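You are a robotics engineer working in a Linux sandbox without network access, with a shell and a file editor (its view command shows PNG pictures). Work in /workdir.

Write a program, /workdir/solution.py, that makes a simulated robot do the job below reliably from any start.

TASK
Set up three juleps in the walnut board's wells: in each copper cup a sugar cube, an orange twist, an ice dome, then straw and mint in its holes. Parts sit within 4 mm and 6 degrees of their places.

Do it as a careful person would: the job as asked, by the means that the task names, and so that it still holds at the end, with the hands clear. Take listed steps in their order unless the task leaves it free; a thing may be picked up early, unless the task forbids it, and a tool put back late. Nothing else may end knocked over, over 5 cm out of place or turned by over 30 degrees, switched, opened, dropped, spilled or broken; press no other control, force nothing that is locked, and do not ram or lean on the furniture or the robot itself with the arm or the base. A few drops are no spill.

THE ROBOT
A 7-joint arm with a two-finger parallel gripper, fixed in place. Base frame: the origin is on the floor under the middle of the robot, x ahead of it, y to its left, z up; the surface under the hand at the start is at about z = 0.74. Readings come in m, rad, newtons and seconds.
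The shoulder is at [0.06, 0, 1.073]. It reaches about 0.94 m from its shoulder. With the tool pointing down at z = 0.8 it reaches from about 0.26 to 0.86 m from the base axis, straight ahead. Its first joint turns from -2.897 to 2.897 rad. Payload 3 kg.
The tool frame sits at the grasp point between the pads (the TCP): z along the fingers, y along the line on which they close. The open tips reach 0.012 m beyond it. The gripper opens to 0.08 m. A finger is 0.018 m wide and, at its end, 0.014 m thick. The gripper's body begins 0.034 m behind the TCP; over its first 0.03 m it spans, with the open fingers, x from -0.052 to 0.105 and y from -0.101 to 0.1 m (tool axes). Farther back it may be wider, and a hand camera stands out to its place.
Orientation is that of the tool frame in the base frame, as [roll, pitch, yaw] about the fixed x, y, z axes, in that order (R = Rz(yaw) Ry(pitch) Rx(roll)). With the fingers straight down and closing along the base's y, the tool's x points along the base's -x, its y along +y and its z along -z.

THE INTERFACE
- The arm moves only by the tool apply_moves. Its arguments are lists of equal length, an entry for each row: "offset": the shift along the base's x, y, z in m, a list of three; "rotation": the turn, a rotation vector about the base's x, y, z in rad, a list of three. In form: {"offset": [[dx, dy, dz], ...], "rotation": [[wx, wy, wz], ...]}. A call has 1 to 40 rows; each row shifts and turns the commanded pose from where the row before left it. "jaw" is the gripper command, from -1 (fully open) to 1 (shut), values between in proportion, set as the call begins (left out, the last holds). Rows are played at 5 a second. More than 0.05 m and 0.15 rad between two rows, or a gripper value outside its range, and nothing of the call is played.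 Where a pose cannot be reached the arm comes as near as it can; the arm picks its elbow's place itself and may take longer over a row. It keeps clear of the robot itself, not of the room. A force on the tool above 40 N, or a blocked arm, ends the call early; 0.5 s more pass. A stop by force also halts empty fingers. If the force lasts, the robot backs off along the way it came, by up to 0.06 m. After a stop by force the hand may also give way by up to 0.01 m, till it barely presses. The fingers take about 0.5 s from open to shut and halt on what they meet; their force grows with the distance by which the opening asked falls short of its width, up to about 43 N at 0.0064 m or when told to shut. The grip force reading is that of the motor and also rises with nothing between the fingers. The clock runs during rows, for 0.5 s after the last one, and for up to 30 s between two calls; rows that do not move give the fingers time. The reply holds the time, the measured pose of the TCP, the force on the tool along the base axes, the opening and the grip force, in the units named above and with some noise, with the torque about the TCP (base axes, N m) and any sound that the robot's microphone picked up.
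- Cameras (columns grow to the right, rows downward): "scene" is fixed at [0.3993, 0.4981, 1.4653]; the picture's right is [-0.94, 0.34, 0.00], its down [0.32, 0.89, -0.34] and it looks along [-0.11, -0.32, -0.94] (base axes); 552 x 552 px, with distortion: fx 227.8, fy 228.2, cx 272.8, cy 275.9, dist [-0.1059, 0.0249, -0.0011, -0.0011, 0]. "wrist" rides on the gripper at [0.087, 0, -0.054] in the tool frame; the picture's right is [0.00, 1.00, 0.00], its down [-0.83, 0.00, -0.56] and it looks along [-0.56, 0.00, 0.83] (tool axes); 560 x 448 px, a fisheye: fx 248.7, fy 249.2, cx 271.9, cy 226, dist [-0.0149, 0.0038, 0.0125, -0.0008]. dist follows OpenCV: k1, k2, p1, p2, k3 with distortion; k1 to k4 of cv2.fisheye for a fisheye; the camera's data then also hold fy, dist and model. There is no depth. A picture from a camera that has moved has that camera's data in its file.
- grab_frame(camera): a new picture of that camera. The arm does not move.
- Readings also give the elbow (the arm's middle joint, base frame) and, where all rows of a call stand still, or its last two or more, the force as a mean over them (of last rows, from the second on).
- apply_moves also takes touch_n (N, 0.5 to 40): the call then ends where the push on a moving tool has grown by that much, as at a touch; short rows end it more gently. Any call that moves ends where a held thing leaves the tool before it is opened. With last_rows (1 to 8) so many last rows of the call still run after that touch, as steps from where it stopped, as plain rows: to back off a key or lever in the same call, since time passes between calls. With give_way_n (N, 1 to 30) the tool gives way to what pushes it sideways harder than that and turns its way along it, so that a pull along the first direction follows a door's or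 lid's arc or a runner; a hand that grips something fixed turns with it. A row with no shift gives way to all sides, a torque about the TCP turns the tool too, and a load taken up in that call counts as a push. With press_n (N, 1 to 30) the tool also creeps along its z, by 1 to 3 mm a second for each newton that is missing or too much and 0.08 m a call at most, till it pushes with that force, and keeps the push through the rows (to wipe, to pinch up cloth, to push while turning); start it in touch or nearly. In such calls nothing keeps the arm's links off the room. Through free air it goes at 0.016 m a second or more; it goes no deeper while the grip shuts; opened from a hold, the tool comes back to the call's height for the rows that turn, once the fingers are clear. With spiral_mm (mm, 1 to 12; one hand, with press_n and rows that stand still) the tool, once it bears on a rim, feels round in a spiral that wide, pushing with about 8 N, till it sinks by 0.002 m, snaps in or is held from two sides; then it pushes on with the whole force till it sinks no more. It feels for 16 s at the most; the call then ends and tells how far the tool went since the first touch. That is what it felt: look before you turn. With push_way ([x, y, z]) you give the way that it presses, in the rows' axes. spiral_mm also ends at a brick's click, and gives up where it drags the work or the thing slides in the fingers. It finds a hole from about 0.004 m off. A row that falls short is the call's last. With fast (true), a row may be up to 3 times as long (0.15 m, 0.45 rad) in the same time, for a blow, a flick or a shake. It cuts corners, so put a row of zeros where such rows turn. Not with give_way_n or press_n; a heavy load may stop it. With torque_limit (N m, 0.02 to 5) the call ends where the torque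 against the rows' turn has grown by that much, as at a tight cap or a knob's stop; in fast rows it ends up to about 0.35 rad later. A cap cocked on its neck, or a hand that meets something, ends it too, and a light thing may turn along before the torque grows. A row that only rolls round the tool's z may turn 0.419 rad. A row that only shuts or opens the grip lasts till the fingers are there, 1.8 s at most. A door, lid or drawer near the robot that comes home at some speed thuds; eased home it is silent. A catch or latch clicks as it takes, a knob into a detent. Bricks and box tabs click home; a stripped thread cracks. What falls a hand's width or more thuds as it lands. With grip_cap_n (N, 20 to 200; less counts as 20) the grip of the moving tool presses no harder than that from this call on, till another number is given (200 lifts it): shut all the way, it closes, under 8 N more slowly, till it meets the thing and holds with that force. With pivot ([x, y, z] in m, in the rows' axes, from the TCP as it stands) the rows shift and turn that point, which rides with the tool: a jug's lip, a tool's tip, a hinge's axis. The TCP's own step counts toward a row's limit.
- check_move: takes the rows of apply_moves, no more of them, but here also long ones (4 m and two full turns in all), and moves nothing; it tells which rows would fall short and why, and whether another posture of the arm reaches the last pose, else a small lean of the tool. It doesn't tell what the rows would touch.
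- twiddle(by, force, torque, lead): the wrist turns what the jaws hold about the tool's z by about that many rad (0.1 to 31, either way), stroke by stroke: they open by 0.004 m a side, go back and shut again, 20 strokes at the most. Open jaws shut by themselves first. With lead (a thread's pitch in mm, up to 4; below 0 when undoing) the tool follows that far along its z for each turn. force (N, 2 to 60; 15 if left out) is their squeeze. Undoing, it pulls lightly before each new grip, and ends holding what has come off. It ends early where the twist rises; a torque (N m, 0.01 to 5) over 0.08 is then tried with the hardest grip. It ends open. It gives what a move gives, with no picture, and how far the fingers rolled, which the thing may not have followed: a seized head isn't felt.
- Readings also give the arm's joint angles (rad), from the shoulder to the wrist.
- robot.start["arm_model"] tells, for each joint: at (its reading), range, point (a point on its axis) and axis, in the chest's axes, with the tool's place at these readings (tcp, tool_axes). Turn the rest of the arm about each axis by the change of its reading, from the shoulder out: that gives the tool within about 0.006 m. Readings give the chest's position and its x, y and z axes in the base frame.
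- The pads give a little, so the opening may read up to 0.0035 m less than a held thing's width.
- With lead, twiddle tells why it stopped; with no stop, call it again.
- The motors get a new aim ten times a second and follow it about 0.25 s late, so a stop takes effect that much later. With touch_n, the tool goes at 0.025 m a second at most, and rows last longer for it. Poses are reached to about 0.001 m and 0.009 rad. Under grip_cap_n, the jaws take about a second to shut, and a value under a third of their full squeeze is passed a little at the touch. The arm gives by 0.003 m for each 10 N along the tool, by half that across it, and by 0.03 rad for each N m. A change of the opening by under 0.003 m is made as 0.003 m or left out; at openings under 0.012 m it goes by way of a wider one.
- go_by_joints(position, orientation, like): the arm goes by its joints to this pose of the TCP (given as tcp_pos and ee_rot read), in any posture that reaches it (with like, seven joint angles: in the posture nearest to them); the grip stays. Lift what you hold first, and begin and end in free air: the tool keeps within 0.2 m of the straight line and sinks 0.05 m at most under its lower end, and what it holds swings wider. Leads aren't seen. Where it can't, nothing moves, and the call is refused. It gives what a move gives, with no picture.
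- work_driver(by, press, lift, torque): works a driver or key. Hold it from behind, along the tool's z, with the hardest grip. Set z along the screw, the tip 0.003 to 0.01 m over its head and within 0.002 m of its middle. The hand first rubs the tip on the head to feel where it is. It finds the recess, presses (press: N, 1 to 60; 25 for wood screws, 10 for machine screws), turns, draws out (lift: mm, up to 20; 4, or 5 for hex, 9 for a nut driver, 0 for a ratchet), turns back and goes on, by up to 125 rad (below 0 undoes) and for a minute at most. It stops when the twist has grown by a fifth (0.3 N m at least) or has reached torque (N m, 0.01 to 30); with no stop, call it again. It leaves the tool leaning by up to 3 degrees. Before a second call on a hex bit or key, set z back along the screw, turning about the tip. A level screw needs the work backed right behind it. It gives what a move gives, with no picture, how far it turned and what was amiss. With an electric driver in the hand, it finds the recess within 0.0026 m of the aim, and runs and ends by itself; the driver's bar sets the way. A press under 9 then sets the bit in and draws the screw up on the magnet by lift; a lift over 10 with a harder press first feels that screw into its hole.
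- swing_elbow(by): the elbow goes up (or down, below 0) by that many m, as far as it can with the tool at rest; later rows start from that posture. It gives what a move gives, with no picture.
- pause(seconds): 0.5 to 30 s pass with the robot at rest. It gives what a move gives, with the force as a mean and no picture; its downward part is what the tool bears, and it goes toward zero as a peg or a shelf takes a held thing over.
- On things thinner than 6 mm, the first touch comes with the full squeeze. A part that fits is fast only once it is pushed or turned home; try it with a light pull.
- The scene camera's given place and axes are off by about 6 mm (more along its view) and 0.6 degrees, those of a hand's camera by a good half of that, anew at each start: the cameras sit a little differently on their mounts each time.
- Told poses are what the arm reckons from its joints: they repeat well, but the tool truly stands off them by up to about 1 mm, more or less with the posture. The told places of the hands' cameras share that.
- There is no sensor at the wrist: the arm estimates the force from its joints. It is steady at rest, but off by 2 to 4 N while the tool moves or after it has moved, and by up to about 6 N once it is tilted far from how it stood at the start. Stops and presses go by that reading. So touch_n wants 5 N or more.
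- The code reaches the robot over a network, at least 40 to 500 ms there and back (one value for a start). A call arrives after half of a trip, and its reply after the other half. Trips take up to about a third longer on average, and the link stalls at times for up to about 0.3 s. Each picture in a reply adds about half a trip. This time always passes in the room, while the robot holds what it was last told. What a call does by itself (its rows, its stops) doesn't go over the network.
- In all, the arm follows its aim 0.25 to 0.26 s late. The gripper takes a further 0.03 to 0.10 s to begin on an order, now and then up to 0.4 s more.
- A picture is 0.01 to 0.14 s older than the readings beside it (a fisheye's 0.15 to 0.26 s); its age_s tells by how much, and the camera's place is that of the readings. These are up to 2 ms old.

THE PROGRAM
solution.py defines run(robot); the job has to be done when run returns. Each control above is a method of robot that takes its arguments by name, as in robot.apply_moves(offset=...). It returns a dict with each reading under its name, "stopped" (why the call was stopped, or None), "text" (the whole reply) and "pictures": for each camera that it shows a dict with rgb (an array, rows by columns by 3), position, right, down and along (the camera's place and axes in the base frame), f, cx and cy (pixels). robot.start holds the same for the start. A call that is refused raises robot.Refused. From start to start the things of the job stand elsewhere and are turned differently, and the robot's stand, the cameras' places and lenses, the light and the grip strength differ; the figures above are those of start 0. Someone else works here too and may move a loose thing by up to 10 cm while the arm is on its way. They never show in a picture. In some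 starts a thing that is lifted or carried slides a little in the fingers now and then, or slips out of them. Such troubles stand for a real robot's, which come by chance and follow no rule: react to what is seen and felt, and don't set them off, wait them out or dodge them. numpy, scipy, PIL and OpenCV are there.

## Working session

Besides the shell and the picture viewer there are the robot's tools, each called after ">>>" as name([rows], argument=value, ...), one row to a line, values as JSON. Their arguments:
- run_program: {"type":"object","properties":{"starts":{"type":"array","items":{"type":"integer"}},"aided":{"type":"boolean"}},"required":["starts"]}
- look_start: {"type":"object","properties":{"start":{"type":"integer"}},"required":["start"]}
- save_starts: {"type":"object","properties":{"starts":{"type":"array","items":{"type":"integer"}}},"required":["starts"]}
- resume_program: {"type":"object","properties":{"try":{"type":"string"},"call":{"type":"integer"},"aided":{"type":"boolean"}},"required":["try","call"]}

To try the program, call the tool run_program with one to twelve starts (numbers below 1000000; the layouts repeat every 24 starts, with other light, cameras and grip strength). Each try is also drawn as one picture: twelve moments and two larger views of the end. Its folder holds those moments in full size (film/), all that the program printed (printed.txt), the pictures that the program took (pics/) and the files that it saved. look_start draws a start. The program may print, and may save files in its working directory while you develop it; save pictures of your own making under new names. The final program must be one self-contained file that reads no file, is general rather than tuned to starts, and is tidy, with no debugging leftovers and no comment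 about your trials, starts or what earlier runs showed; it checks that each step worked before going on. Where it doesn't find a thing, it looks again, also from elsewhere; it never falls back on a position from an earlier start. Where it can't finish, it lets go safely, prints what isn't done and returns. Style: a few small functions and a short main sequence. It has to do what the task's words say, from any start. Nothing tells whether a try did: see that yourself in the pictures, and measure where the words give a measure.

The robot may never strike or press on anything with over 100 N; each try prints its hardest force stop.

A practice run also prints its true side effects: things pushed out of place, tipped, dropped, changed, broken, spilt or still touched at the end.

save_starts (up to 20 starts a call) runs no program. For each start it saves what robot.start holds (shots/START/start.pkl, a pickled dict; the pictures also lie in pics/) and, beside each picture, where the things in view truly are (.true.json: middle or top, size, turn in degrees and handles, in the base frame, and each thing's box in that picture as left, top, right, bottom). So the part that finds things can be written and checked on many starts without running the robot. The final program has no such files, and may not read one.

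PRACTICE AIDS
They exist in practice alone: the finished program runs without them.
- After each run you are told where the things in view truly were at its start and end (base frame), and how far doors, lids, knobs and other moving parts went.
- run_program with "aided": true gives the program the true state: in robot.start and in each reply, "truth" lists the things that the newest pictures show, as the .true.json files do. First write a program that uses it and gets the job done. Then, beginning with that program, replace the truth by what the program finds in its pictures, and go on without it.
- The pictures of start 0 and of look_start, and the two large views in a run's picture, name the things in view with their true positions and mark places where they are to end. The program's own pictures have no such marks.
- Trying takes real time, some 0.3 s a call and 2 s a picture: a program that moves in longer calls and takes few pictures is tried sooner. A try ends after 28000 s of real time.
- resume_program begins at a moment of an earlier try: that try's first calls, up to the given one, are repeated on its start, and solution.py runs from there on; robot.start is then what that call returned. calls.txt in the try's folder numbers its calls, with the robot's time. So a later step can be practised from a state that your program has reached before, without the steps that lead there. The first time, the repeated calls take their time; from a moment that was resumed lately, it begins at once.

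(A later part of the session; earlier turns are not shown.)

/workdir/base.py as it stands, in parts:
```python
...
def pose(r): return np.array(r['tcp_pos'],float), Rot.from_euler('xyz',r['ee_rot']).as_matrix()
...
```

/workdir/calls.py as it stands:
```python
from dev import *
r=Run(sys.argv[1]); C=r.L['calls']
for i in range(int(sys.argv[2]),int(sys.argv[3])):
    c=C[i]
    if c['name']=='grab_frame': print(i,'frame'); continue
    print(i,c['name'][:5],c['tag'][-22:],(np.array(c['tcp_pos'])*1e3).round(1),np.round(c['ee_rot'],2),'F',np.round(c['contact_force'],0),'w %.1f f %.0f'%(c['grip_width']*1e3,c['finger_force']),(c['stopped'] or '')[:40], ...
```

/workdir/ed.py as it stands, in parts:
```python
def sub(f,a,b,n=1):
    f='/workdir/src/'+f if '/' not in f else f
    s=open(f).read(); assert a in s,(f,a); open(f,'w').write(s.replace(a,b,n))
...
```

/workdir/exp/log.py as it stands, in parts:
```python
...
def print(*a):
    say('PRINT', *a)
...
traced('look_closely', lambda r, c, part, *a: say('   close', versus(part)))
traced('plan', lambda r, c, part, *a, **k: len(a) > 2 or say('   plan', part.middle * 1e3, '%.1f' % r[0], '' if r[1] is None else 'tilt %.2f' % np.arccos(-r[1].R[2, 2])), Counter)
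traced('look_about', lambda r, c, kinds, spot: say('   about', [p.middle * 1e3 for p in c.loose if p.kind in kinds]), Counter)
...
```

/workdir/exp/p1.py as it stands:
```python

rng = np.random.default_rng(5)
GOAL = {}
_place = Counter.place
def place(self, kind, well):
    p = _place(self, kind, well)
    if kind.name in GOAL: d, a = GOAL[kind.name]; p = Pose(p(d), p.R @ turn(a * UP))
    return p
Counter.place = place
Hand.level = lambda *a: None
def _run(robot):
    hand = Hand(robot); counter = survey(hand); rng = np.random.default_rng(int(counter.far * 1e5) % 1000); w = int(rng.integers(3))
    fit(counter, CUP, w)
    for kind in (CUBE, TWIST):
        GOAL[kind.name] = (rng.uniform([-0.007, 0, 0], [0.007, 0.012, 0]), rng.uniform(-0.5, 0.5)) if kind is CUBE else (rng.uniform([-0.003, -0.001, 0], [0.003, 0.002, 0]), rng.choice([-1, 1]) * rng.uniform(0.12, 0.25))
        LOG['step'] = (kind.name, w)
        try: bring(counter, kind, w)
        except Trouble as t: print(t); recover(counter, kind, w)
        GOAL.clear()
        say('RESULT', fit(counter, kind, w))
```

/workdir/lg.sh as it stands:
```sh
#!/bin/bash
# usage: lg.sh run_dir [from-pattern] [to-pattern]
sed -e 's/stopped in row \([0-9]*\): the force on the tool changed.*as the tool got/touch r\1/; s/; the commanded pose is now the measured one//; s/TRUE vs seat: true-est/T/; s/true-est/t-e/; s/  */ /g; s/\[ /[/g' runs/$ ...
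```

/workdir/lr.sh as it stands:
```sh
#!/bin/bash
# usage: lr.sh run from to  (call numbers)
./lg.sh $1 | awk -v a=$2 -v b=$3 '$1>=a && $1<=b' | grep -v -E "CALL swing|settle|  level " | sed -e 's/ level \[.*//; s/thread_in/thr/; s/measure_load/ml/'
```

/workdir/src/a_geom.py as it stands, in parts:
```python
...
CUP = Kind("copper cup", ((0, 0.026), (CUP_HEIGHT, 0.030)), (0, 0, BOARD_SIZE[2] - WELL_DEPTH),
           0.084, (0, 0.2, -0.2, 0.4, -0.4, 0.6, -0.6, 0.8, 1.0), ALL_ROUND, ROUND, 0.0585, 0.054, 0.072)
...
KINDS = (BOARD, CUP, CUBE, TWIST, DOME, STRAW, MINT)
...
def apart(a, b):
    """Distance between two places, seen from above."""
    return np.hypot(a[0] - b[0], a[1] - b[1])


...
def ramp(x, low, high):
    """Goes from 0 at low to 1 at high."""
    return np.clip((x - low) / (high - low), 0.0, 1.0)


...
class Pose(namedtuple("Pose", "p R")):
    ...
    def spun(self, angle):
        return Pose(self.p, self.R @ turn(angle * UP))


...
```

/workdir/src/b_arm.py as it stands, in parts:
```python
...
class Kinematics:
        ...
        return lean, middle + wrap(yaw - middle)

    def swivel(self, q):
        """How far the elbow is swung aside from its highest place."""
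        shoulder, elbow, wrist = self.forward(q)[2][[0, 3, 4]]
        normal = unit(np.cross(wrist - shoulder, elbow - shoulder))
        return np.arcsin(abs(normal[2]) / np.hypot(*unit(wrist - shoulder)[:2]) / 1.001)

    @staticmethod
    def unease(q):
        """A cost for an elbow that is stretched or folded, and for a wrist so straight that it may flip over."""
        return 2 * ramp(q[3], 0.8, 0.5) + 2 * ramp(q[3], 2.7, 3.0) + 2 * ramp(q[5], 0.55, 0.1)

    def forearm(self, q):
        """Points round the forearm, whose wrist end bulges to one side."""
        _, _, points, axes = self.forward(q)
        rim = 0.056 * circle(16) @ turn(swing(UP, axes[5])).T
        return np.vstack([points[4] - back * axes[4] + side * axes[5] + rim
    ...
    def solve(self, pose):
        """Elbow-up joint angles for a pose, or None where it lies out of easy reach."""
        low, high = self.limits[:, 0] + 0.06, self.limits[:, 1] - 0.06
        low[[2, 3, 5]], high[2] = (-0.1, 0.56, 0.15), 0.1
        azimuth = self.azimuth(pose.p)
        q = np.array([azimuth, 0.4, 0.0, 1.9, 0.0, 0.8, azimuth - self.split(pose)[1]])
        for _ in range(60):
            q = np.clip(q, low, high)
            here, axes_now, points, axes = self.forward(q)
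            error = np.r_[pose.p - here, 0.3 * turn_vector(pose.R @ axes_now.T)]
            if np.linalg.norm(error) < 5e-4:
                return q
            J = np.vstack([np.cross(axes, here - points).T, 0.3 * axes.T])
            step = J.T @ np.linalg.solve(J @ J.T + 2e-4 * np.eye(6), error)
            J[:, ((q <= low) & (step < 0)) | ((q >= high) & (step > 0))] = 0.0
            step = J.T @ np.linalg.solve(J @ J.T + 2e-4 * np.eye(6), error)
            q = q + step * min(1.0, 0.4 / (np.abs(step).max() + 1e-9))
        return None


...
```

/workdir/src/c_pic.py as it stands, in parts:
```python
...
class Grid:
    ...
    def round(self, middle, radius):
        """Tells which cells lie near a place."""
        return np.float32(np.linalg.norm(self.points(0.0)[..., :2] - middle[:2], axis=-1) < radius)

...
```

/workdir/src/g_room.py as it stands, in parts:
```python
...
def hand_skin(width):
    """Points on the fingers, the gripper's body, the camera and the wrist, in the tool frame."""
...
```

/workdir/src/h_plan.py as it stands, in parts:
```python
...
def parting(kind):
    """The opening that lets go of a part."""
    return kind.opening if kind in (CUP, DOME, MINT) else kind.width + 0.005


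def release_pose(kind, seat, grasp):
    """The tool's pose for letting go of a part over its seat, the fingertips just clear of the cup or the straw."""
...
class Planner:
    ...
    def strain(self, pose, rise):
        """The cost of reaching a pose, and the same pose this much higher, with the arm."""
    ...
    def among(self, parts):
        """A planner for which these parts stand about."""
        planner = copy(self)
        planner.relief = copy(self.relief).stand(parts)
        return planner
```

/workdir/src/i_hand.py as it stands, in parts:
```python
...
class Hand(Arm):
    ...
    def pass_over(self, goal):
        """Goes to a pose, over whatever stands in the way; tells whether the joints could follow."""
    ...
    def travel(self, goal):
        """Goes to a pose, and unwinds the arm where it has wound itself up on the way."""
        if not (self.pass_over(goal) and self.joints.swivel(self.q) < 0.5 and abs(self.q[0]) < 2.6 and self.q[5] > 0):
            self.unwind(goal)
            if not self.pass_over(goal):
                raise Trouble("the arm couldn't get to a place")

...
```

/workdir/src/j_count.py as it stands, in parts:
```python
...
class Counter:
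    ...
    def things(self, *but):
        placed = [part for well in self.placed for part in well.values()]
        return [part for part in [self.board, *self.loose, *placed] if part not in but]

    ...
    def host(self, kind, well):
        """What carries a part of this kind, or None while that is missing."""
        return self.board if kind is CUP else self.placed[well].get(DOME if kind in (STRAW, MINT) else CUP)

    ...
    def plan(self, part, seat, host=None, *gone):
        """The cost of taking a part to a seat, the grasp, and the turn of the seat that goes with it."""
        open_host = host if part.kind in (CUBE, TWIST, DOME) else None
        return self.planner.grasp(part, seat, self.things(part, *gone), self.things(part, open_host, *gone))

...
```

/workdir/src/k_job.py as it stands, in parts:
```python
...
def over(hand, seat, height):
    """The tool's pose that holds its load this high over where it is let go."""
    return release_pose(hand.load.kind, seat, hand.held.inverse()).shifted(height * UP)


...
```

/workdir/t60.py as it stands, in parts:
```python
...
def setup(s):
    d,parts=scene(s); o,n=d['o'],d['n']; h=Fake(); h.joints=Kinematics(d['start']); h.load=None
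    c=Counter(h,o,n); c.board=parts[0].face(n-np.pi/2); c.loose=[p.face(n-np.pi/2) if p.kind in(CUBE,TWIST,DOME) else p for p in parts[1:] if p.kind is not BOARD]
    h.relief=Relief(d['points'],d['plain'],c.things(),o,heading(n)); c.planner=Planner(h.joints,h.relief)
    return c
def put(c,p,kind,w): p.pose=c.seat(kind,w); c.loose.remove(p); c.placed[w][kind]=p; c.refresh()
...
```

```bash
cd /workdir && cat > t104.py <<'P'
from t60 import *
for s in (19,22,104,108):
    c=setup(s); txt=''
    for kind in KINDS[1:4]:
        for w in (2,1,0):
            seat=c.seat(kind,w); L=[p for p in c.loose if p.kind is kind]
            R=[(*c.plan(p,seat,c.host(kind,w)),p) for p in L]
            cost,g,spin,p=min(R,key=lambda x:x[0])
            if kind is not CUP:
                print(s,kind.name,w,[round(r[0],1) for r in R],end=' ')
                if g:
                    a,b=p.pose@g,release_pose(kind,seat.spun(spin),g)
                    pk,st=c.planner.among(c.things(p)),c.planner.among(c.things(p,c.host(kind,w)))
                    print('tilt %.2f'%np.arccos(-g.R[2,2]),'pick %.1f %.1f'%(pk.cost(a,hand_skin(kind.opening)),pk.strain(a,0.025)),'seat %.1f %.1f'%(st.cost(b,hand_skin(parting(kind))),st.strain(b,0.025)),c.hand.joints.solve(a)[[3,5]],c.hand.joints.solve(b)[[3,5]],apart(a.p,c.hand.joints.shoulder).round(2),apart(b.p,c.hand.joints.shoulder).round(2))
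                else: print(apart(p.foot,c.hand.joints.shoulder).round(2),apart(seat.p,c.hand.joints.shoulder).round(2))
            put(c,p,kind,w)
P
python3 t104.py
```

```text
19 sugar cube 2 [np.float64(4.0), np.float64(5.6), np.float64(4.8)] tilt 0.30 pick 1.2 0.5 seat 0.0 0.0 [2.34 0.44] [2.51 0.77] 0.48 0.41
19 sugar cube 1 [np.float64(5.6), np.float64(4.5)] tilt 0.00 pick 2.5 1.7 seat 0.0 0.3 [2.56 0.18] [2.46 0.49] 0.44 0.48
19 sugar cube 0 [np.float64(2.9)] tilt 0.30 pick 0.0 0.8 seat 0.0 0.0 [2.59 0.37] [1.96 0.99] 0.39 0.56
19 orange twist 2 [np.float64(7.2), np.float64(6.0), inf] tilt 0.00 pick 3.4 1.7 seat 0.0 0.8 [2.58 0.16] [2.73 0.41] 0.43 0.4
19 orange twist 1 [np.float64(4.0), inf] tilt 0.20 pick 0.8 1.4 seat 0.0 0.0 [2.64 0.24] [2.36 0.74] 0.39 0.47
19 orange twist 0 [inf] 0.48 0.55
22 sugar cube 2 [np.float64(3.7), np.float64(5.2), np.float64(3.9)] tilt 0.00 pick 2.5 0.9 seat 0.0 0.3 [2.24 0.35] [2.47 0.49] 0.53 0.48
22 sugar cube 1 [np.float64(5.8), np.float64(4.3)] tilt 0.30 pick 1.4 0.6 seat 0.0 0.0 [2.09 0.41] [2.53 0.79] 0.58 0.4
22 sugar cube 0 [np.float64(6.7)] tilt 0.30 pick 3.2 0.5 seat 0.0 0.5 [1.94 0.43] [2.78 0.72] 0.62 0.33
22 orange twist 2 [inf, np.float64(6.9), np.float64(4.3)] tilt 0.00 pick 3.3 0.8 seat 0.0 0.2 [2.19 0.37] [2.45 0.49] 0.55 0.49
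22 orange twist 1 [inf, np.float64(6.9)] tilt 0.30 pick 4.9 0.0 seat 0.0 0.0 [1.93 0.66] [2.51 0.8 ] 0.59 0.41
22 orange twist 0 [inf] 0.64 0.33
104 sugar cube 2 [np.float64(8.0), np.float64(3.6), np.float64(2.7)] tilt 0.00 pick 1.3 1.0 seat 0.0 0.4 [2.28 0.33] [2.56 0.45] 0.52 0.45
104 sugar cube 1 [np.float64(8.0), np.float64(4.5)] tilt 0.20 pick 2.8 0.0 seat 0.0 0.0 [2.06 0.55] [2.7  0.65] 0.57 0.37
104 sugar cube 0 [np.float64(9.7)] tilt 0.20 pick 4.6 1.4 seat 0.0 1.8 [2.06 0.23] [2.97 0.61] 0.61 0.28
104 orange twist 2 [np.float64(4.6), np.float64(3.9), np.float64(3.8)] tilt 0.00 pick 3.3 0.1 seat 0.0 0.4 [1.89 0.53] [2.55 0.46] 0.62 0.45
104 orange twist 1 [np.float64(5.8), np.float64(4.8)] tilt 0.20 pick 3.1 0.0 seat 0.0 0.0 [2.02 0.55] [2.69 0.66] 0.58 0.37
104 orange twist 0 [np.float64(4.4)] tilt 0.30 pick 0.9 0.1 seat 0.0 1.2 [2.17 0.52] [2.89 0.73] 0.53 0.29
108 sugar cube 2 [np.float64(3.2), np.float64(2.5), np.float64(2.8)] tilt 0.00 pick 2.5 0.0 seat 0.0 0.0 [1.75 0.61] [2.29 0.55] 0.66 0.53
108 sugar cube 1 [np.float64(3.2), np.float64(2.8)] tilt 0.00 pick 2.6 0.2 seat 0.0 0.0 [1.95 0.51] [2.24 0.57] 0.61 0.55
108 sugar cube 0 [np.float64(0.8)] tilt 0.00 pick 0.2 0.6 seat 0.0 0.0 [2.13 0.41] [2.14 0.62] 0.56 0.57
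108 orange twist 2 [np.float64(3.8), np.float64(3.2), np.float64(7.8)] tilt 0.00 pick 3.0 0.1 seat 0.0 0.0 [1.92 0.52] [2.23 0.58] 0.62 0.55
108 orange twist 1 [np.float64(0.8), np.float64(7.8)] tilt 0.00 pick 0.3 0.6 seat 0.0 0.0 [2.1  0.42] [2.17 0.6 ] 0.57 0.56
108 orange twist 0 [np.float64(7.8)] tilt 0.00 pick 7.8 0.0 seat 0.0 0.0 [1.71 0.62] [2.07 0.64] 0.66 0.59
```

```bash
cd /workdir && cat > e1.py <<'P'
from ed import *
sub('b_arm.py','(-0.1, 0.56, 0.15), 0.1','(-0.1, 0.56, -0.2), 0.1')
sub('b_arm.py','2 * ramp(q[5], 0.55, 0.1)','2 * ramp(q[5], 0.25, -0.1)')
sub('b_arm.py','''    @staticmethod
    def unease''','''    def wound_up(self, q):
        """Tells whether the elbow is swung far aside, the shoulder near its stop, or the wrist flipped over."""
        return self.swivel(q) > 0.5 or abs(q[0]) > 2.6 or (q[5] < 0 and abs(q[4]) > 1)

    @staticmethod
    def unease''')
sub('i_hand.py','if not (self.pass_over(goal) and self.joints.swivel(self.q) < 0.5 and abs(self.q[0]) < 2.6 and self.q[5] > 0):','if not self.pass_over(goal) or self.joints.wound_up(self.q):')
P
python3 e1.py; python3 t104.py | grep -E "^(19|22) oran"; ./mk.sh exp/log.py exp/p1.py
```

```text
19 orange twist 2 [np.float64(4.5), np.float64(4.1), inf] tilt 0.00 pick 3.4 0.5 seat 0.0 0.2 [2.58 0.16] [2.73 0.41] 0.43 0.4
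19 orange twist 1 [np.float64(1.4), inf] tilt 0.00 pick 0.3 1.1 seat 0.0 0.0 [2.72 0.08] [2.49 0.48] 0.38 0.47
19 orange twist 0 [inf] 0.48 0.55
22 orange twist 2 [inf, np.float64(6.9), np.float64(3.3)] tilt 0.00 pick 3.3 0.0 seat 0.0 0.0 [2.19 0.37] [2.45 0.49] 0.55 0.49
22 orange twist 1 [inf, np.float64(6.9)] tilt 0.30 pick 4.9 0.0 seat 0.0 0.0 [1.93 0.66] [2.51 0.8 ] 0.59 0.41
22 orange twist 0 [inf] 0.64 0.33
```

>>> run_program(starts=[104,137,100,109], aided=true)

```text
start 104: the program ran to its end; ended at 574 s after 366 calls; force stops 0; side effects: none; picture: runs/050_start104/film.png
truly, at the start (base frame, m): walnut serving board middle [0.427, 0.016, 0.751], turned 169.0 degrees; copper julep cup middle [0.416, 0.203, 0.787], turned 150.0 degrees; white sugar cube middle [0.568, -0.122, 0.751], turned -92.0 degrees; orange twist middle [0.566, -0.168, 0.751], turned -98.0 degrees; crushed ice dome middle [0.669, 0.18, 0.784], turned -87.0 degrees; black paper straw middle [0.769, -0.107, 0.808], turned -80.0 degrees; mint stalk middle [0.431, -0.156, 0.749], turned -161.0 degrees; copper julep cup middle [0.524, 0.185, 0.787], turned -70.0 degrees; white sugar cube middle [0.615, -0.123, 0.751], turned -85.0 degrees; orange twist middle [0.613, -0.169, 0.751], turned -92.0 degrees; crushed ice dome middle [0.673, 0.092, 0.784], turned -87.0 degrees; black paper straw middle [0.778, -0.156, 0.808], turned -80.0 degrees; mint stalk middle [0.767, 0.191, 0.749], turned 113.0 degrees; copper julep cup middle [0.743, 0.339, 0.787], turned 39.0 degrees; white sugar cube middle [0.662, -0.125, 0.751], turned -78.0 degrees; orange twist middle [0.66, -0.171, 0.751], turned -86.0 degrees
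truly, at the end (base frame, m): walnut serving board middle [0.427, 0.016, 0.751], turned 169.0 degrees; copper julep cup middle [0.416, 0.203, 0.787], turned 150.0 degrees; white sugar cube middle [0.512, -0.01, 0.763], turned -9.0 degrees; crushed ice dome middle [0.669, 0.18, 0.784], turned -87.0 degrees; black paper straw middle [0.769, -0.107, 0.808], turned -80.0 degrees; copper julep cup middle [0.513, -0.001, 0.799], turned -82.0 degrees; white sugar cube middle [0.615, -0.123, 0.751], turned -85.0 degrees; orange twist middle [0.516, 0.007, 0.763], turned -13.0 degrees; crushed ice dome middle [0.673, 0.092, 0.784], turned -87.0 degrees; black paper straw middle [0.778, -0.156, 0.808], turned -80.0 degrees; mint stalk middle [0.767, 0.191, 0.749], turned 113.0 degrees; copper julep cup middle [0.743, 0.339, 0.787], turned 39.0 degrees; white sugar cube middle [0.662, -0.125, 0.751], turned -78.0 degrees; crushed ice dome middle [0.677, 0.004, 0.784], turned -87.0 degrees; black paper straw middle [0.786, -0.206, 0.808], turned -80.0 degrees; mint stalk middle [0.768, -0.039, 0.749], turned -143.0 degrees

start 137: the program ran to its end; ended at 431 s after 252 calls; force stops 0; side effects: none; picture: runs/050_start137/film.png
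truly, at the start (base frame, m): walnut serving board middle [0.56, 0.12, 0.751], turned -90.0 degrees; copper julep cup middle [0.612, 0.329, 0.787], turned -146.0 degrees; white sugar cube middle [0.484, -0.079, 0.751], turned -96.0 degrees; orange twist middle [0.479, -0.124, 0.751], turned -102.0 degrees; crushed ice dome middle [0.68, 0.223, 0.784], turned -90.0 degrees; black paper straw middle [0.776, -0.057, 0.808], turned -85.0 degrees; mint stalk middle [0.436, 0.128, 0.749], turned -136.0 degrees; copper julep cup middle [0.779, 0.131, 0.787], turned -84.0 degrees; white sugar cube middle [0.53, -0.084, 0.751], turned -89.0 degrees; orange twist middle [0.525, -0.129, 0.751], turned -96.0 degrees; crushed ice dome middle [0.68, 0.135, 0.784], turned -90.0 degrees; black paper straw middle [0.78, -0.107, 0.808], turned -85.0 degrees; mint stalk middle [0.788, 0.234, 0.749], turned 28.0 degrees; copper julep cup middle [0.717, 0.347, 0.787], turned 100.0 degrees; white sugar cube middle [0.577, -0.089, 0.751], turned -82.0 degrees; orange twist middle [0.572, -0.135, 0.751], turned -90.0 degrees
truly, at the end (base frame, m): walnut serving board middle [0.56, 0.12, 0.751], turned -90.0 degrees; copper julep cup middle [0.612, 0.329, 0.787], turned -146.0 degrees; white sugar cube middle [0.484, -0.079, 0.751], turned -96.0 degrees; orange twist middle [0.479, -0.124, 0.751], turned -102.0 degrees; crushed ice dome middle [0.68, 0.223, 0.784], turned -90.0 degrees; black paper straw middle [0.776, -0.057, 0.808], turned -85.0 degrees; mint stalk middle [0.433, 0.124, 0.749], turned -141.0 degrees; copper julep cup middle [0.56, 0.032, 0.799], turned -173.0 degrees; white sugar cube middle [0.53, -0.084, 0.751], turned -89.0 degrees; orange twist middle [0.568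, 0.032, 0.763], turned -90.0 degrees; crushed ice dome middle [0.68, 0.135, 0.784], turned -90.0 degrees; mint stalk middle [0.788, 0.234, 0.749], turned 28.0 degrees; copper julep cup middle [0.717, 0.347, 0.787], turned 100.0 degrees; white sugar cube middle [0.552, 0.031, 0.763], turned -87.0 degrees; orange twist middle [0.572, -0.135, 0.751], turned -90.0 degrees; crushed ice dome middle [0.68, 0.047, 0.784], turned -90.0 degrees

start 100: the program ran to its end; ended at 611 s after 357 calls; force stops 0; side effects: none; picture: runs/050_start100/film.png
truly, at the start (base frame, m): walnut serving board middle [0.136, 0.569, 0.751], turned -131.0 degrees; copper julep cup middle [0.076, 0.782, 0.787], turned -175.0 degrees; white sugar cube middle [0.261, 0.444, 0.751], turned -32.0 degrees; orange twist middle [0.3, 0.419, 0.751], turned -38.0 degrees; crushed ice dome middle [0.252, 0.78, 0.784], turned -45.0 degrees; black paper straw middle [0.498, 0.664, 0.808], turned -54.0 degrees; mint stalk middle [0.402, 0.443, 0.749], turned 150.0 degrees; copper julep cup middle [-0.044, 0.709, 0.787], turned -87.0 degrees; white sugar cube middle [0.287, 0.483, 0.751], turned -25.0 degrees; orange twist middle [0.325, 0.459, 0.751], turned -32.0 degrees; crushed ice dome middle [0.315, 0.718, 0.784], turned -45.0 degrees; black paper straw middle [0.528, 0.623, 0.808], turned -54.0 degrees; mint stalk middle [0.468, 0.583, 0.78], turned -175.0 degrees; copper julep cup middle [0.187, 0.844, 0.787], turned 48.0 degrees; white sugar cube middle [0.312, 0.523, 0.751], turned -18.0 degrees; orange twist middle [0.351, 0.498, 0.751], turned -26.0 degrees
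truly, at the end (base frame, m): walnut serving board middle [0.136, 0.569, 0.751], turned -131.0 degrees; copper julep cup middle [0.079, 0.501, 0.799], turned 55.0 degrees; white sugar cube middle [0.072, 0.508, 0.763], turned 49.0 degrees; orange twist middle [0.3, 0.419, 0.751], turned -38.0 degrees; crushed ice dome middle [0.252, 0.78, 0.784], turned -45.0 degrees; black paper straw middle [0.498, 0.664, 0.808], turned -54.0 degrees; mint stalk middle [0.376, 0.269, 0.749], turned 36.0 degrees; copper julep cup middle [-0.044, 0.709, 0.787], turned -87.0 degrees; white sugar cube middle [0.287, 0.483, 0.751], turned -25.0 degrees; orange twist middle [0.087, 0.495, 0.763], turned -130.0 degrees; crushed ice dome middle [0.315, 0.718, 0.784], turned -45.0 degrees; black paper straw middle [0.528, 0.623, 0.808], turned -54.0 degrees; mint stalk middle [0.468, 0.583, 0.78], turned -175.0 degrees; copper julep cup middle [0.187, 0.844, 0.787], turned 48.0 degrees; white sugar cube middle [0.312, 0.523, 0.751], turned -18.0 degrees; orange twist middle [0.351, 0.498, 0.751], turned -26.0 degrees

start 109: the program ran to its end; ended at 1422 s after 758 calls; force stops 0; side effects: none; picture: runs/050_start109/film.png
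truly, at the start (base frame, m): walnut serving board middle [0.2, 0.469, 0.751], turned -131.0 degrees; copper julep cup middle [0.132, 0.613, 0.787], turned -85.0 degrees; white sugar cube middle [0.417, 0.364, 0.751], turned -42.0 degrees; orange twist middle [0.451, 0.333, 0.751], turned -48.0 degrees; crushed ice dome middle [0.322, 0.706, 0.784], turned -49.0 degrees; black paper straw middle [0.575, 0.582, 0.808], turned -39.0 degrees; mint stalk middle [0.294, 0.389, 0.749], turned 150.0 degrees; copper julep cup middle [0.174, 0.754, 0.787], turned -22.0 degrees; white sugar cube middle [0.448, 0.399, 0.751], turned -35.0 degrees; orange twist middle [0.482, 0.368, 0.751], turned -42.0 degrees; crushed ice dome middle [0.38, 0.64, 0.784], turned -49.0 degrees; black paper straw middle [0.614, 0.551, 0.808], turned -39.0 degrees; mint stalk middle [0.414, 0.718, 0.749], turned -125.0 degrees; copper julep cup middle [0.261, 0.804, 0.787], turned -130.0 degrees; white sugar cube middle [0.48, 0.433, 0.751], turned -28.0 degrees; orange twist middle [0.514, 0.402, 0.751], turned -36.0 degrees
truly, at the end (base frame, m): walnut serving board middle [0.2, 0.469, 0.751], turned -131.0 degrees; copper julep cup middle [0.132, 0.613, 0.787], turned -85.0 degrees; white sugar cube middle [0.188, 0.474, 0.763], turned -129.0 degrees; orange twist middle [0.451, 0.333, 0.751], turned -48.0 degrees; crushed ice dome middle [0.322, 0.706, 0.784], turned -49.0 degrees; black paper straw middle [0.575, 0.582, 0.808], turned -39.0 degrees; mint stalk middle [0.204, 0.451, 0.829], turned -52.0 degrees; copper julep cup middle [0.199, 0.469, 0.799], turned 59.0 degrees; white sugar cube middle [0.448, 0.399, 0.751], turned -35.0 degrees; orange twist middle [0.212, 0.469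, 0.794], turned -85.0 degrees; crushed ice dome middle [0.38, 0.64, 0.784], turned -49.0 degrees; black paper straw middle [0.614, 0.551, 0.808], turned -39.0 degrees; mint stalk middle [0.414, 0.718, 0.749], turned -125.0 degrees; copper julep cup middle [0.261, 0.804, 0.787], turned -130.0 degrees; white sugar cube middle [0.48, 0.433, 0.751], turned -28.0 degrees; orange twist middle [0.514, 0.402, 0.751], turned -36.0 degrees
```

```bash
cd /workdir; cat > pk.sh <<'P'
#!/bin/bash
./lg.sh $1 | grep -E "see|poke |learn|PRINT|RESULT|UNWIND|FIT|Error|poker|fit_held q" | sed -e 's/ lens.*//; s/see sugar //; s/see orange //; s/fit_held //; s/ t-e.*tilt \([0-9]*\) err/ T\1/; s/ t-e.*//' | awk '{ if ($2=="poke"||$2=="learn"||$2=="q"||$2=="twist") {$1=""; printf " |%s",$0} else printf "\n%s",$0 }'; echo
P
chmod +x pk.sh; for s in 104 137 100 109; do echo == $s; ./pk.sh 050_start$s; done
```

```text
== 104

76  FIT copper cup 2
132  inspect copper cup 2 T [-0.7 0.4 -0.5] yaw 5 tilt 0 | seen foot [0. 0.2 0.1] mid [0. 0.2 0.1] yaw -4.0 tilt 0.0 q 0.98
158  FIT sugar cube 2
165  cube q 0.93 T0 [6.7 1.3] 2.6
165  poker [430.4 -153.3 749. ] inf
165  poker [768.8 192.7 749.7] inf
165  poker [766.7 -36.4 749.8] inf
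201  cube q 0.99 T0 [6.8 1.3] 2.6
201  poker [768.8 192.7 749.7] inf
201  poker [766.7 -36.4 749.8] inf
201  poker [388.7 -286. 749.2] 1.2
221  cube q 1.20 T0 [6.4 2.2] 2.0 | q 1.00 moved [2.5 -0.7 -1.9] | poke 18.1,-5.8 9.4,-8.1 did 18.0,-5.5 9.0,-7.8
235  cube q 1.26 T0 [0.1 1.2] 2.3
247  cube q 0.90 T0 [0. 0.4] 2.9
247  RESULT True
276  FIT orange twist 2
283  cube q 1.00 T0 [-0. -0.] 1.8 | twist q 0.76 T60 [1.3 -2.9] 1.1
283  poker [768.8 192.7 749.7] inf
283  poker [766.7 -36.4 749.8] inf
283  poker [388.9 -287.3 752.3] 1.2
305  cube q 1.16 T0 [-0.1 0.4] 2.5 | twist q 0.76 T60 [1.3 -1.9] 1.6 | q 1.00 moved [0.7 1.2 -0.5] | poke 16.4,-4.7 12.9,-1.1 did 16.8,-5.0 12.4,-0.7
315  cube q 1.22 T0 [0. 1.1] 0.6 | twist q 0.77 T60 [0.5 -1.5] 10.1 | learn -0.7,-0.0 +-1.9 | q 1.00 moved [0.1 0.1 -0.1] | poke -15.1,4.7 -10.6,12.0 did -15.1,5.0 -10.6,11.6
331  cube q 1.23 T0 [0.2 0.4] 1.7 | twist q 0.76 T60 [2.5 -2.6] 0.3 | learn -0.5,-0.1 +-1.7 | q 1.00 moved [-0.2 0. 0.1] | poke 18.9,2.7 12.5,2.7 did 18.7,2.5 13.0,3.5
344  cube q 1.23 T0 [0.1 0.7] 2.1 | twist q 0.76 T60 [-3.1 -2. ] -0.4 | learn -1.8,0.8 +-1.3 | q 1.00 moved [-0.4 -0.2 0.3] | poke -16.6,-1.9 -11.7,4.6 did -16.8,-1.7 -12.4,4.3
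354  cube q 1.24 T0 [0. 0.8] 0.3 | twist q 0.77 T60 [-0.2 -1.1] -0.5
366  cube q 1.00 T0 [0.2 -0.2] 1.4 | twist q 0.79 T60 [-0.2 -1.5] -1.1
366  RESULT True
== 137

78  FIT copper cup 2
118  inspect copper cup 2 T [-0.2 -0.1 -0.5] yaw 7 tilt 0 | seen foot [0.3 0.6 -0.5] mid [0.3 0.6 -0.5] yaw -0.0 tilt 0.0 q 0.82
144  FIT sugar cube 2
151  cube q 1.29 T0 [5.1 10.4] 19.3
151  poker [435.5 129.1 749.3] 1.1
151  poker [660. -162.9 749. ] inf
151  poker [788.3 233. 749.4] inf
173  cube q 1.23 T0 [4.4 10.3] 19.1 | q 1.00 moved [1.1 -0.2 -0.8]
181  STOP nudge/poke touch r1 [-2.0, 0.2, 3.7] [0.5754, 0.0251, 0.8729] | poke 4.8,15.8 8.6,4.9 did 4.5,15.5 -
184  cube q 1.21 T0 [4.4 10.1] 18.5 | learn -0.1,-0.5 +-2.3 | q 1.00 moved [-0.3 -0.2 0.2] | poke 3.4,13.3 11.2,3.3 did 3.2,13.1 11.2,3.3
194  cube q 1.22 T0 [6.2 2.4] 6.6 | learn -1.0,-0.2 +-1.3 | q 1.00 moved [0.3 0.2 -0.2] | poke 18.8,-7.5 11.1,-11.3 did 19.2,-7.6 11.1,-11.3
205  cube q 1.16 T0 [0.3 1.4] 2.1
217  cube q 1.16 T0 [1.4 1.1] 3.4
217  RESULT True
245  FIT orange twist 2
252  cube q 1.12 T0 [1.4 1. ] 2.9 | twist q 0.82 T0 [0.4 -1.9] -0.7
252  RESULT True
== 100

78  FIT copper cup 2
91  UNWIND
122  inspect copper cup 2 T [-1.5 -1.1 -0.5] yaw 5 tilt 0 | seen foot [1.1 -0.3 -0. ] mid [1.1 -0.3 -0. ] yaw -4.5 tilt 0.0 q 0.88
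127  UNWIND
152  FIT sugar cube 2
161  cube q 1.28 T180 [-2.1 3. ] -10.5
161  poker [470.3 583.2 781.1] inf
161  poker [402.1 441.2 749.8] inf
161  poker [427.6 738. 750.2] inf
191  UNWIND
200  cube q 1.24 T180 [-2.2 3.1] -11.7
200  poker [470.3 583.2 781.1] inf
200  poker [427.6 738. 750.2] inf
200  poker [371.9 269.5 749.2] 1.2
222  cube q 1.33 T180 [-1.4 4.1] -11.3 | q 1.00 moved [0.2 -1.2 -0.2] | poke -4.1,10.8 -8.5,0.7 did -4.1,10.9 -8.3,1.4
235  cube q 1.24 T180 [-1.9 0.7] -5.0 | learn 0.4,0.7 +-1.4 | q 1.00 moved [0.2 -0.1 -0.1] | poke -17.7,-8.2 -11.0,-15.6 did -17.9,-7.9 -10.4,-15.7
245  cube q 1.34 T180 [0.2 0.5] 0.0
257  cube q 1.11 T180 [-0.6 -0.5] -0.6
257  RESULT True
285  FIT orange twist 2
292  cube q 1.11 T180 [-0.4 -0.4] -2.4 | twist q 1.14 T0 [-0.7 -0.4] -6.9
292  poker [470.3 583.2 781.1] inf
292  poker [427.6 738. 750.2] inf
292  poker [373.5 269.8 749.2] 1.2
312  cube q 1.24 T180 [0. 0.2] -5.0 | twist q 1.29 T0 [-0.4 -0.2] -6.9 | q 1.00 moved [-0.4 -0. 0.3] | poke 14.4,-8.0 5.0,0.0 did 14.2,-7.6 5.6,0.3
328  cube q 1.27 T180 [-2.9 0.1] 4.6 | twist q 1.29 T0 [-0.1 0.7] -0.7 | learn -1.1,0.2 +-1.3 | q 1.00 moved [0.2 0.1 -0.1] | poke -15.8,-4.5 -9.9,-2.2 did -15.4,-4.5 -10.3,-1.9
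345  cube q 1.30 T180 [-0.1 0.9] 0.9 | twist q 1.29 T0 [-0.1 1.3] -0.7
357  cube q 1.16 T180 [-0.7 -0.3] -1.4 | twist q 1.06 T0 [-0.3 0.7] 0.0
357  RESULT True
== 109

76  FIT copper cup 1
118  inspect copper cup 1 T [1. -0.6 -0.5] yaw -6 tilt 0 | seen foot [0.2 0.9 -0.5] mid [0.2 0.9 -0.5] yaw -4.1 tilt 0.0 q 0.91
147  FIT sugar cube 1
155  cube q 1.18 T0 [-1.8 1.7] 23.8
155  poker [293.8 390.1 748.7] 3.6
155  poker [412.5 718.4 747.9] inf
177  cube q 1.56 T0 [-1. 2.3] 24.2 | q 1.00 moved [-0.6 0.5 0.4] | poke -1.3,6.4 6.5,-4.0 did -1.4,6.8 6.7,-4.4
188  cube q 1.22 T0 [1.5 -3.2] 4.3 | learn -0.5,-0.3 +-1.3 | q 1.00 moved [0.3 0.1 -0.2] | poke 3.8,1.2 2.2,-10.9 did 4.1,0.6 1.7,-8.6
205  cube q 1.21 T0 [0.9 -3.3] 2.9 | learn -0.6,-0.4 +-1.2 | q 1.00 moved [-0.4 3.4 0.2] | poke 1.0,-0.3 4.2,-11.0 did 0.6,0.4 4.0,-10.4
215  cube q 1.27 T0 [0.6 -3.7] 2.3 | learn -0.7,-0.5 +-1.4 | q 1.00 moved [1.7 5.1 -1.5] | poke 4.0,0.2 0.6,-10.3 did 4.3,0.8 1.1,-13.0
227  cube q 1.24 T0 [0. -3.9] 0.2 | learn -0.8,-0.5 +-1.5 | q 1.00 moved [-0.7 7.7 -0.5] | poke -0.4,0.3 -0.7,-10.0 did -0.7,0.6 -0.5,-10.7
238  cube q 1.25 T0 [0.2 -3.9] 1.0 | learn -0.8,-0.6 +-1.4 | q 1.00 moved [-0.4 5.3 -0.8] | poke 3.3,1.2 3.5,-11.3 did 3.3,0.9 3.7,-9.1
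250  cube q 1.23 T0 [-1.3 -3.5] -15.3 | learn -0.5,-0.2 +-1.7 | q 1.00 moved [-0.9 2.4 0. ] | poke -14.4,-10.2 -6.5,-19.4 did -14.3,-10.5 -6.5,-20.0
264  cube q 1.18 T0 [5. -1.7] -2.9 | learn 0.3,0.7 +-1.4 | q 1.00 moved [-1.9 8.4 -1.3]
270  STOP nudge/poke touch r1 [-0.7, -1.8, -0.9] [0.1819, 0.4571, 0.8732] | poke 18.0,-7.3 9.4,-11.1 did 17.9,-7.2 -
273  cube q 1.17 T0 [5.1 -1.5] -1.8 | learn 0.8,0.4 +-1.8 | q 1.00 moved [2.3 0.5 -1.7]
278  STOP nudge/poke touch r1 [0.8, -1.3, 0.8] [0.1835, 0.4567, 0.873] | poke 17.4,-5.0 8.3,-11.8 did 17.4,-5.0 -
281  cube q 1.18 T0 [4.9 -1.7] -2.8 | learn 1.4,-0.1 +-2.1 | q 1.00 moved [1.3 0. -0.9]
286  STOP nudge/poke touch r1 [0.8, -2.4, -0.6] [0.1849, 0.4565, 0.8731] | poke 16.4,-5.0 8.5,-8.8 did 16.5,-5.0 -
289  cube q 1.10 T0 [5. -1.7] -2.9 | learn 0.9,-0.2 +-2.5 | q 1.00 moved [-0.5 0.8 0.1]
294  UNWIND | poke 3.2,3.1 2.2,-2.0 did 2.9,2.8 2.0,-0.8
302  cube q 1.13 T0 [5.1 -1.4] -1.1 | learn 0.6,0.1 +-2.5 | q 1.00 moved [-0. -0.1 0.1] | poke 17.2,-3.4 9.6,-12.9 did 17.2,-3.5 9.9,-12.4
313  cube q 1.18 T0 [3.7 -1.9] -2.3 | learn 2.8,-0.9 +-1.5 | q 1.00 moved [-1. 0.2 0.7]
321  STOP nudge/poke touch r1 [0.0, -4.1, 1.2] [0.1862, 0.4597, 0.8735] | poke 14.0,-6.7 7.3,-8.3 did 13.5,-6.7 -
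324  cube q 1.19 T0 [3.8 -1.8] -1.7 | learn 1.8,-0.8 +-2.2 | q 1.00 moved [-1.6 5. -1. ] | poke 10.1,-0.3 8.9,-4.6 did 9.7,-0.2 8.7,-4.2
340  cube q 1.30 T0 [0.4 -3.6] 2.0 | learn 2.6,-0.8 +-2.0 | q 1.00 moved [-0.4 0.5 0.1]
348  STOP nudge/poke touch r1 [-0.2, -1.8, -0.2] [0.2019, 0.4657, 0.8734] | poke -3.2,0.8 -1.9,-9.5 did -3.1,1.1 -
351  cube q 1.24 T0 [0.5 -3.5] 2.1 | learn 2.8,-0.9 +-1.9 | q 1.00 moved [-0.5 0.3 0.2]
356  STOP nudge/poke touch r1 [0.2, -1.7, -0.6] [0.1999, 0.4628, 0.8734] | poke 0.5,1.9 -0.4,-10.7 did 0.3,1.7 -
359  cube q 1.30 T0 [0.4 -3.5] 2.3 | learn 2.8,-1.0 +-2.0 | q 1.00 moved [-0.3 0.4 -0. ]
364  STOP nudge/poke touch r1 [1.5, -1.5, 0.3] [0.2011, 0.4821, 0.8733] | poke -14.7,-10.1 -5.8,-6.6 did -14.8,-10.3 -
367  cube q 1.26 T0 [0.3 -3.8] 1.0 | learn 3.4,-0.9 +-2.2 | q 1.00 moved [-0.8 0.1 0.4] | poke -2.7,0.2 -4.5,-9.2 did -2.5,-0.2 -4.5,-8.9
378  cube q 1.26 T0 [0.1 -3.9] 2.0 | learn 3.0,-0.6 +-2.4 | q 0.42 moved [-17.8 10.6 3.8]
383  UNWIND | q 0.00 moved [-23.6 -1.4 11.5] | q 0.00 moved [-23.5 -1.5 11.6] | q 0.00 moved [-23.6 -1.5 11.6]
389  PRINT a mint stalk doesn't hang as it should
401  cube q 1.17 T0 [-0.2 -4.6] 0.9
401  poker [294.1 391.1 755.9] 1.5
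401  poker [412.5 718.4 747.9] inf
415  PRINT a mint stalk isn't where it was
422  cube q 1.19 T0 [-0.3 -4.4] 0.0
422  poker [412.5 718.4 747.9] inf
422  poker [281.6 397.1 748.8] 1.4
447  cube q 1.25 T0 [0.7 -3.7] 0.4 | q 1.00 moved [-1.2 0.4 1.4] | poke 1.7,-0.2 2.3,-10.4 did 1.6,-0.7 2.8,-8.3
462  cube q 1.27 T0 [0.3 -3.7] 0.1 | learn -0.6,0.8 +-2.2 | q 1.00 moved [0.2 2.9 -0.2] | poke -3.6,-0.1 -0.2,-11.3 did -3.9,-0.3 -0.7,-10.4
472  cube q 1.28 T0 [0.2 -3.7] 1.6 | learn -0.3,1.4 +-2.4 | q 1.00 moved [5.2 3.3 -7.2] | poke -9.6,-3.0 -5.6,-9.6 did -10.1,-3.2 -5.8,-8.2
483  cube q 1.21 T0 [0.6 -3.9] 2.9 | learn -0.2,3.4 +-1.6 | q 1.00 moved [0.4 2.3 -0.9] | poke 2.3,-2.7 2.1,-15.0 did 1.9,-3.0 2.3,-14.0
501  cube q 1.30 T0 [0. -3.8] -0.5 | learn -0.1,3.5 +-1.4 | q 1.00 moved [-0.6 8.4 -0.7] | poke 0.5,-3.4 -2.0,-14.9 did 0.3,-2.9 -2.2,-13.8
511  cube q 1.24 T0 [-0. -3.8] -0.9 | learn 0.1,3.5 +-1.6 | q 1.00 moved [-2.3 8.3 0.6] | poke -1.7,-3.4 -0.8,-15.9 did -1.4,-3.0 -1.4,-15.0
525  cube q 1.25 T0 [0.2 -4. ] 0.4 | learn 0.1,3.4 +-1.6 | q 1.00 moved [-1.3 9. -2.3] | poke 0.4,-4.6 1.2,-15.2 did 0.2,-4.7 1.4,-14.6
541  cube q 1.24 T0 [0. -4.] 0.0 | learn 0.1,3.5 +-1.6 | q 1.00 moved [-2.6 8.6 -1.6]
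556  STOP nudge/poke touch r1 [0.7, -3.0, -1.6] [0.1998, 0.4723, 0.8718] | poke 0.5,-4.5 -3.1,-16.9 did 0.6,-4.8 -
559  cube q 1.24 T0 [0.2 -3.8] -0.2 | learn 0.2,2.8 +-2.1 | q 1.00 moved [0.3 0.1 -0.6]
566  STOP nudge/poke touch r1 [-0.4, -3.1, -0.6] [0.2012, 0.4713, 0.8716] | poke -0.3,-2.9 -0.5,-15.6 did 0.1,-2.9 -
569  cube q 1.28 T0 [0. -4.] -0.4 | learn 0.1,2.7 +-2.1 | q 1.00 moved [-0.3 0.5 0.1] | poke -2.2,-3.1 -4.3,-15.7 did -2.4,-3.2 -4.1,-15.4
579  cube q 1.27 T0 [0.4 -3.7] 0.5 | learn 0.2,2.7 +-2.2 | q 1.00 moved [-5.1 8.9 -0. ] | poke -3.6,-1.0 3.0,-10.0 did -3.3,-0.9 3.3,-10.0
589  cube q 1.27 T0 [-0. -3.9] 1.0 | learn 0.4,4.2 +-2.4 | q 1.00 moved [-1.2 4.3 -2.4] | poke -0.1,-2.2 -1.3,-14.9 did 0.0,-1.7 -1.9,-14.4
599  cube q 1.22 T2 [0.2 -4. ] 1.5 | learn 0.2,3.7 +-2.4 | q 1.00 moved [-2.7 6.3 -3.3]
605  UNWIND | poke 4.7,-3.0 0.3,-15.0 did 4.5,-3.2 0.3,-14.7
612  cube q 1.28 T0 [-1. -3.9] -12.0 | learn 0.6,4.0 +-2.7 | q 1.00 moved [-6.4 6. 1. ] | poke -2.5,-2.0 -10.2,-11.3 did -2.8,-2.2 -9.9,-11.0
625  cube q 1.25 T0 [-0.9 -3.8] -11.5 | learn -0.6,5.8 +-1.8 | q 1.00 moved [-6.9 4.2 2.5]
632  STOP nudge/poke touch r1 [0.3, -4.0, -2.0] [0.2035, 0.4759, 0.8857] | poke -5.5,-6.5 -5.3,-16.9 did -5.7,-6.8 -
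635  cube q 0.99 T40 [-0.1 1. ] -13.8 | learn -1.3,4.4 +-1.8 | q 1.00 moved [-4.6 4.6 -1.5] | poke 0.7,1.7 -6.5,-7.4 did 0.8,2.0 -5.8,-7.0
645  cube q 1.01 T38 [0.3 0.7] -13.8 | learn -1.7,6.2 +-2.3 | q 0.88 moved [-10.2 3.3 4.5]
650  UNWIND | poke 4.4,-3.2 -5.3,-10.8 did 4.0,-3.2 -4.8,-10.6
658  cube q 1.29 T90 [-1.9 -3.4] -16.0 | learn 0.7,7.7 +-2.2 | q 1.00 moved [-7.4 2.6 1.6] | poke -15.3,-16.4 -6.1,-24.9 did -15.2,-16.1 -5.9,-25.1
670  cube q 1.19 T90 [4.2 -2.5] 0.7 | learn 1.1,7.3 +-1.6 | q 1.00 moved [-1.5 2.7 -3.3]
676  STOP nudge/poke touch r1 [0.2, -4.1, 0.8] [0.1847, 0.4629, 0.8727] | poke 16.3,-14.2 9.1,-23.1 did 16.5,-14.3 -
678  PRINT a mint stalk slipped from the fingers
692  UNWIND
698  cube q 0.87 T90 [3.4 -3.1] 3.0
698  poker [412.5 718.4 747.9] inf
712  PRINT a mint stalk isn't where it was
719  cube q 0.87 T90 [3.5 -3.3] 3.8
719  poker [412.5 718.4 747.9] inf
719  PRINT there is no stalk at hand to nudge with
719  RESULT False
748  FIT orange twist 1
758  cube q 0.80 T90 [3.4 -3.5] 1.1
758  PRINT a orange twist doesn't show in its cup
758  RESULT False
```

```bash
cd /workdir && python3 calls.py 050_start109 266 272 | cut -c1-130;  python3 calls.py 050_start109 305 312 | cut -c1-130; python3 calls.py 050_start109 353 358 | cut -c1-130; python3 calls.py 050_start137 177 183 | cut -c1-130; ./lr.sh 050_start109 676 712 | head -20; cat t103.py; python3 t99.py 050_start109
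```

```text
266 apply nudge/poke [191.3 463.2 979.4] [-2.79  0.55  1.05] F [-1. -2. -1.] w 29.6 f 14  q3 2.06
267 apply nudge/poke [182.4 458.2 889.8] [-2.79  0.55  1.05] F [ 0. -2. -1.] w 29.6 f 13  q3 2.14
268 apply nudge/poke/settle [182.1 456.9 890. ] [-2.79  0.55  1.05] F [ 0. -3. -1.] w 29.6 f 13  q3 2.14
269 apply nudge/poke [181.9 457.1 873.2] [-2.79  0.55  1.05] F [-1. -2. -1.] w 29.6 f 14 stopped in row 1: the force on the tool  
270 apply nudge/poke [191.3 466.1 979.2] [-2.79  0.55  1.05] F [ 0. -2. -3.] w 29.6 f 14  q3 2.05
271 apply nudge [157.4 382.6 867.2] [2.59 0.08 0.81] F [-0.  0. -1.] w 29.6 f 14  q3 2.44
305 apply nudge/poke [186.  454.8 889.5] [-2.77  0.58  1.06] F [-0. -2. -1.] w 29.6 f 13  q3 2.11
306 apply nudge/poke/settle [186.  454.5 889.8] [-2.77  0.58  1.06] F [-0. -2. -1.] w 29.6 f 13  q3 2.11
307 apply nudge/poke/settle [185.3 455.  889.7] [-2.77  0.58  1.06] F [-0. -2. -1.] w 29.6 f 13  q3 2.11
308 apply nudge/poke [185.4 455.  872.9] [-2.77  0.58  1.06] F [ 1. -2.  0.] w 29.6 f 14  q3 2.11
309 apply nudge/poke [183.5 466.3 873.1] [-2.77  0.58  1.06] F [ 1. -2. -1.] w 29.6 f 13  q3 2.07
310 apply nudge/poke [192.3 465.1 979.7] [-2.77  0.58  1.06] F [-0. -1.  0.] w 29.6 f 13  q3 2.02
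311 apply nudge [158.6 382.4 867.4] [2.59 0.09 0.8 ] F [-2.  0. -1.] w 29.4 f 14  q3 2.45
353 apply nudge/poke [199.2 463.6 979.7] [-2.71  0.53  1.09] F [-1. -1. -2.] w 29.4 f 13  q3 2.05
354 apply nudge/poke [200.  462.8 890.7] [-2.71  0.53  1.1 ] F [-0. -3. -1.] w 29.4 f 12  q3 2.10
355 apply nudge/poke [199.9 462.8 873.4] [-2.71  0.53  1.09] F [ 0. -2. -1.] w 29.4 f 13 stopped in row 1: the force on the tool  
356 apply nudge/poke [195.  468.5 979.1] [-2.71  0.53  1.09] F [-0. -2. -2.] w 29.4 f 12  q3 2.05
357 apply nudge [158.  382.8 867.5] [2.59 0.09 0.81] F [-1.  2. -2.] w 29.4 f 12  q3 2.44
177 apply nudge/poke/settle [575.3  25.6 890.9] [ 3.13  0.63 -2.36] F [ 0. -2.  4.] w 28.9 f 15  q3 2.44
178 apply nudge/poke/settle [574.8  24.2 891. ] [ 3.13  0.63 -2.36] F [-0.  0.  3.] w 28.9 f 15  q3 2.44
179 apply nudge/poke/settle [575.1  25.4 890.8] [ 3.13  0.63 -2.36] F [-1. -0.  3.] w 28.9 f 15  q3 2.44
180 apply nudge/poke [575.4  25.1 872.9] [ 3.13  0.63 -2.36] F [-2.  0.  4.] w 28.9 f 15 stopped in row 1: the force on the tool  
181 apply nudge/poke [562.4  25.8 980.3] [ 3.13  0.62 -2.36] F [-0.  0.  2.] w 28.9 f 15  q3 2.53
182 apply nudge [609.  113.1 867.3] [ 2.59  0.08 -2.41] F [-1.  0.  1.] w 28.9 f 15  q3 1.96
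676  STOP nudge/poke touch r1 [0.2, -4.1, 0.8] [0.1847, 0.4629, 0.8727]
677  poke 16.3,-14.2 9.1,-23.1 did 16.5,-14.3 -
678  STOP nudge stopped in row 18: the held thing left the tool [-0.9, 1.3, -0.9] [0.1626, 0.3953, 0.9776]
678  PRINT a mint stalk slipped from the fingers
687  about [array([447.9, 398.3, 750.4]), array([479.5, 433.1, 750.3])]
692  CALL go_by_joints time_s: 1292.8 tcp_pos: [0.2592, 0.4257, 1.0901] ee_rot: [-3.14, -0.152, 2.583] contact_force: [0.1,
692  UNWIND
698  see sugar cube q 0.87 t-e [-0.6 0.1 -0.5] yaw -2 tilt 90 err [3.4 -3.1] 3.0 lens [0.8 2.4 153.4]
698  poker [412.5 718.4 747.9] inf
698  choose [412.5 718.4 747.9] inf None
698  choose [623.6 481.3 814.8] 0.3 [0. -0. 1.]
712  about [array([412.5, 718.4, 747.9])]
712  PRINT a mint stalk isn't where it was
from t102 import *
rng=np.random.default_rng(int(sys.argv[1])); nz=lambda s:s*(rng.normal()+1j*rng.normal())
for kinds in ([CUBE],[CUBE,TWIST]):
    out=[];t0=time.time();np_=0;bl=0
    for k in range(16):
        goals=(np.array([-0.009j,0.0095j])[:len(kinds)],np.zeros(len(kinds))); N=Nudger(kinds,goals,np.random.default_rng(k))
        while True:
            if len(kinds)==1: z,a=np.array([nz(0.009)]),rng.uniform(-.8,.8,1)
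            else: z,a=goals[0]+[nz(0.001),nz(0.002)],rng.uniform(-1,1,2)*[0.05,0.3]
            cs=N.corners(z,a)
            if np.abs(cs).max()<CUP_INSIDE and (len(kinds)==1 or outside(cs[0],cs[1]).min()>0 and outside(cs[1],cs[0]).min()>0) and N.misses((z,a),goals).max()>1: break
        b=nz(0.0015); c=rng.uniform(0.009,0.014); mu=rng.uniform(0,0.6); last=None; wall=rng.uniform(0.022,0.023); z0=z.copy()
        for n in range(25):
            seen=(z+[nz(0.0003) for _ in z],a+rng.normal(size=len(a))*0.015)
            if last: N.learn(*last,seen)
            if max(np.abs(seen[0]-goals[0]).max()/0.004,np.abs(wrap(seen[1],N.periods)).max()/np.radians(6))<0.55: break
            s,e=N.plan(seen); np_+=1; s1=s+nz(0.0002); e1=e+nz(0.0005); bb=b+nz(0.0003)
            if min(abs(nearest(cc,np.array(s1+bb))-s1-bb) if outside(cc,np.array(s1+bb))>0 else 0 for cc in N.corners(z,a))<STEM_RADIUS-0.0003 or abs(s1+bb)>wall: last=(seen,s1,None); bl+=1; continue
            for i in range(len(z)): z[i],a[i]=sim2(N.shapes[i],z[i],a[i],s1+bb,e1+bb,c,mu,STEM_RADIUS,wall)
            last=(seen,s1,e1)
        out.append('%d'%n+('' if n<24 else '(%s %s)'%(np.round(z*1e3),np.round(np.degrees(a)))))
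    print(len(kinds),' '.join(out),'blocked',bl,'%.2fs'%((time.time()-t0)/np_),flush=True)
050_start109 [64.13  0.   93.36] [-0.58  0.   -0.81]
```

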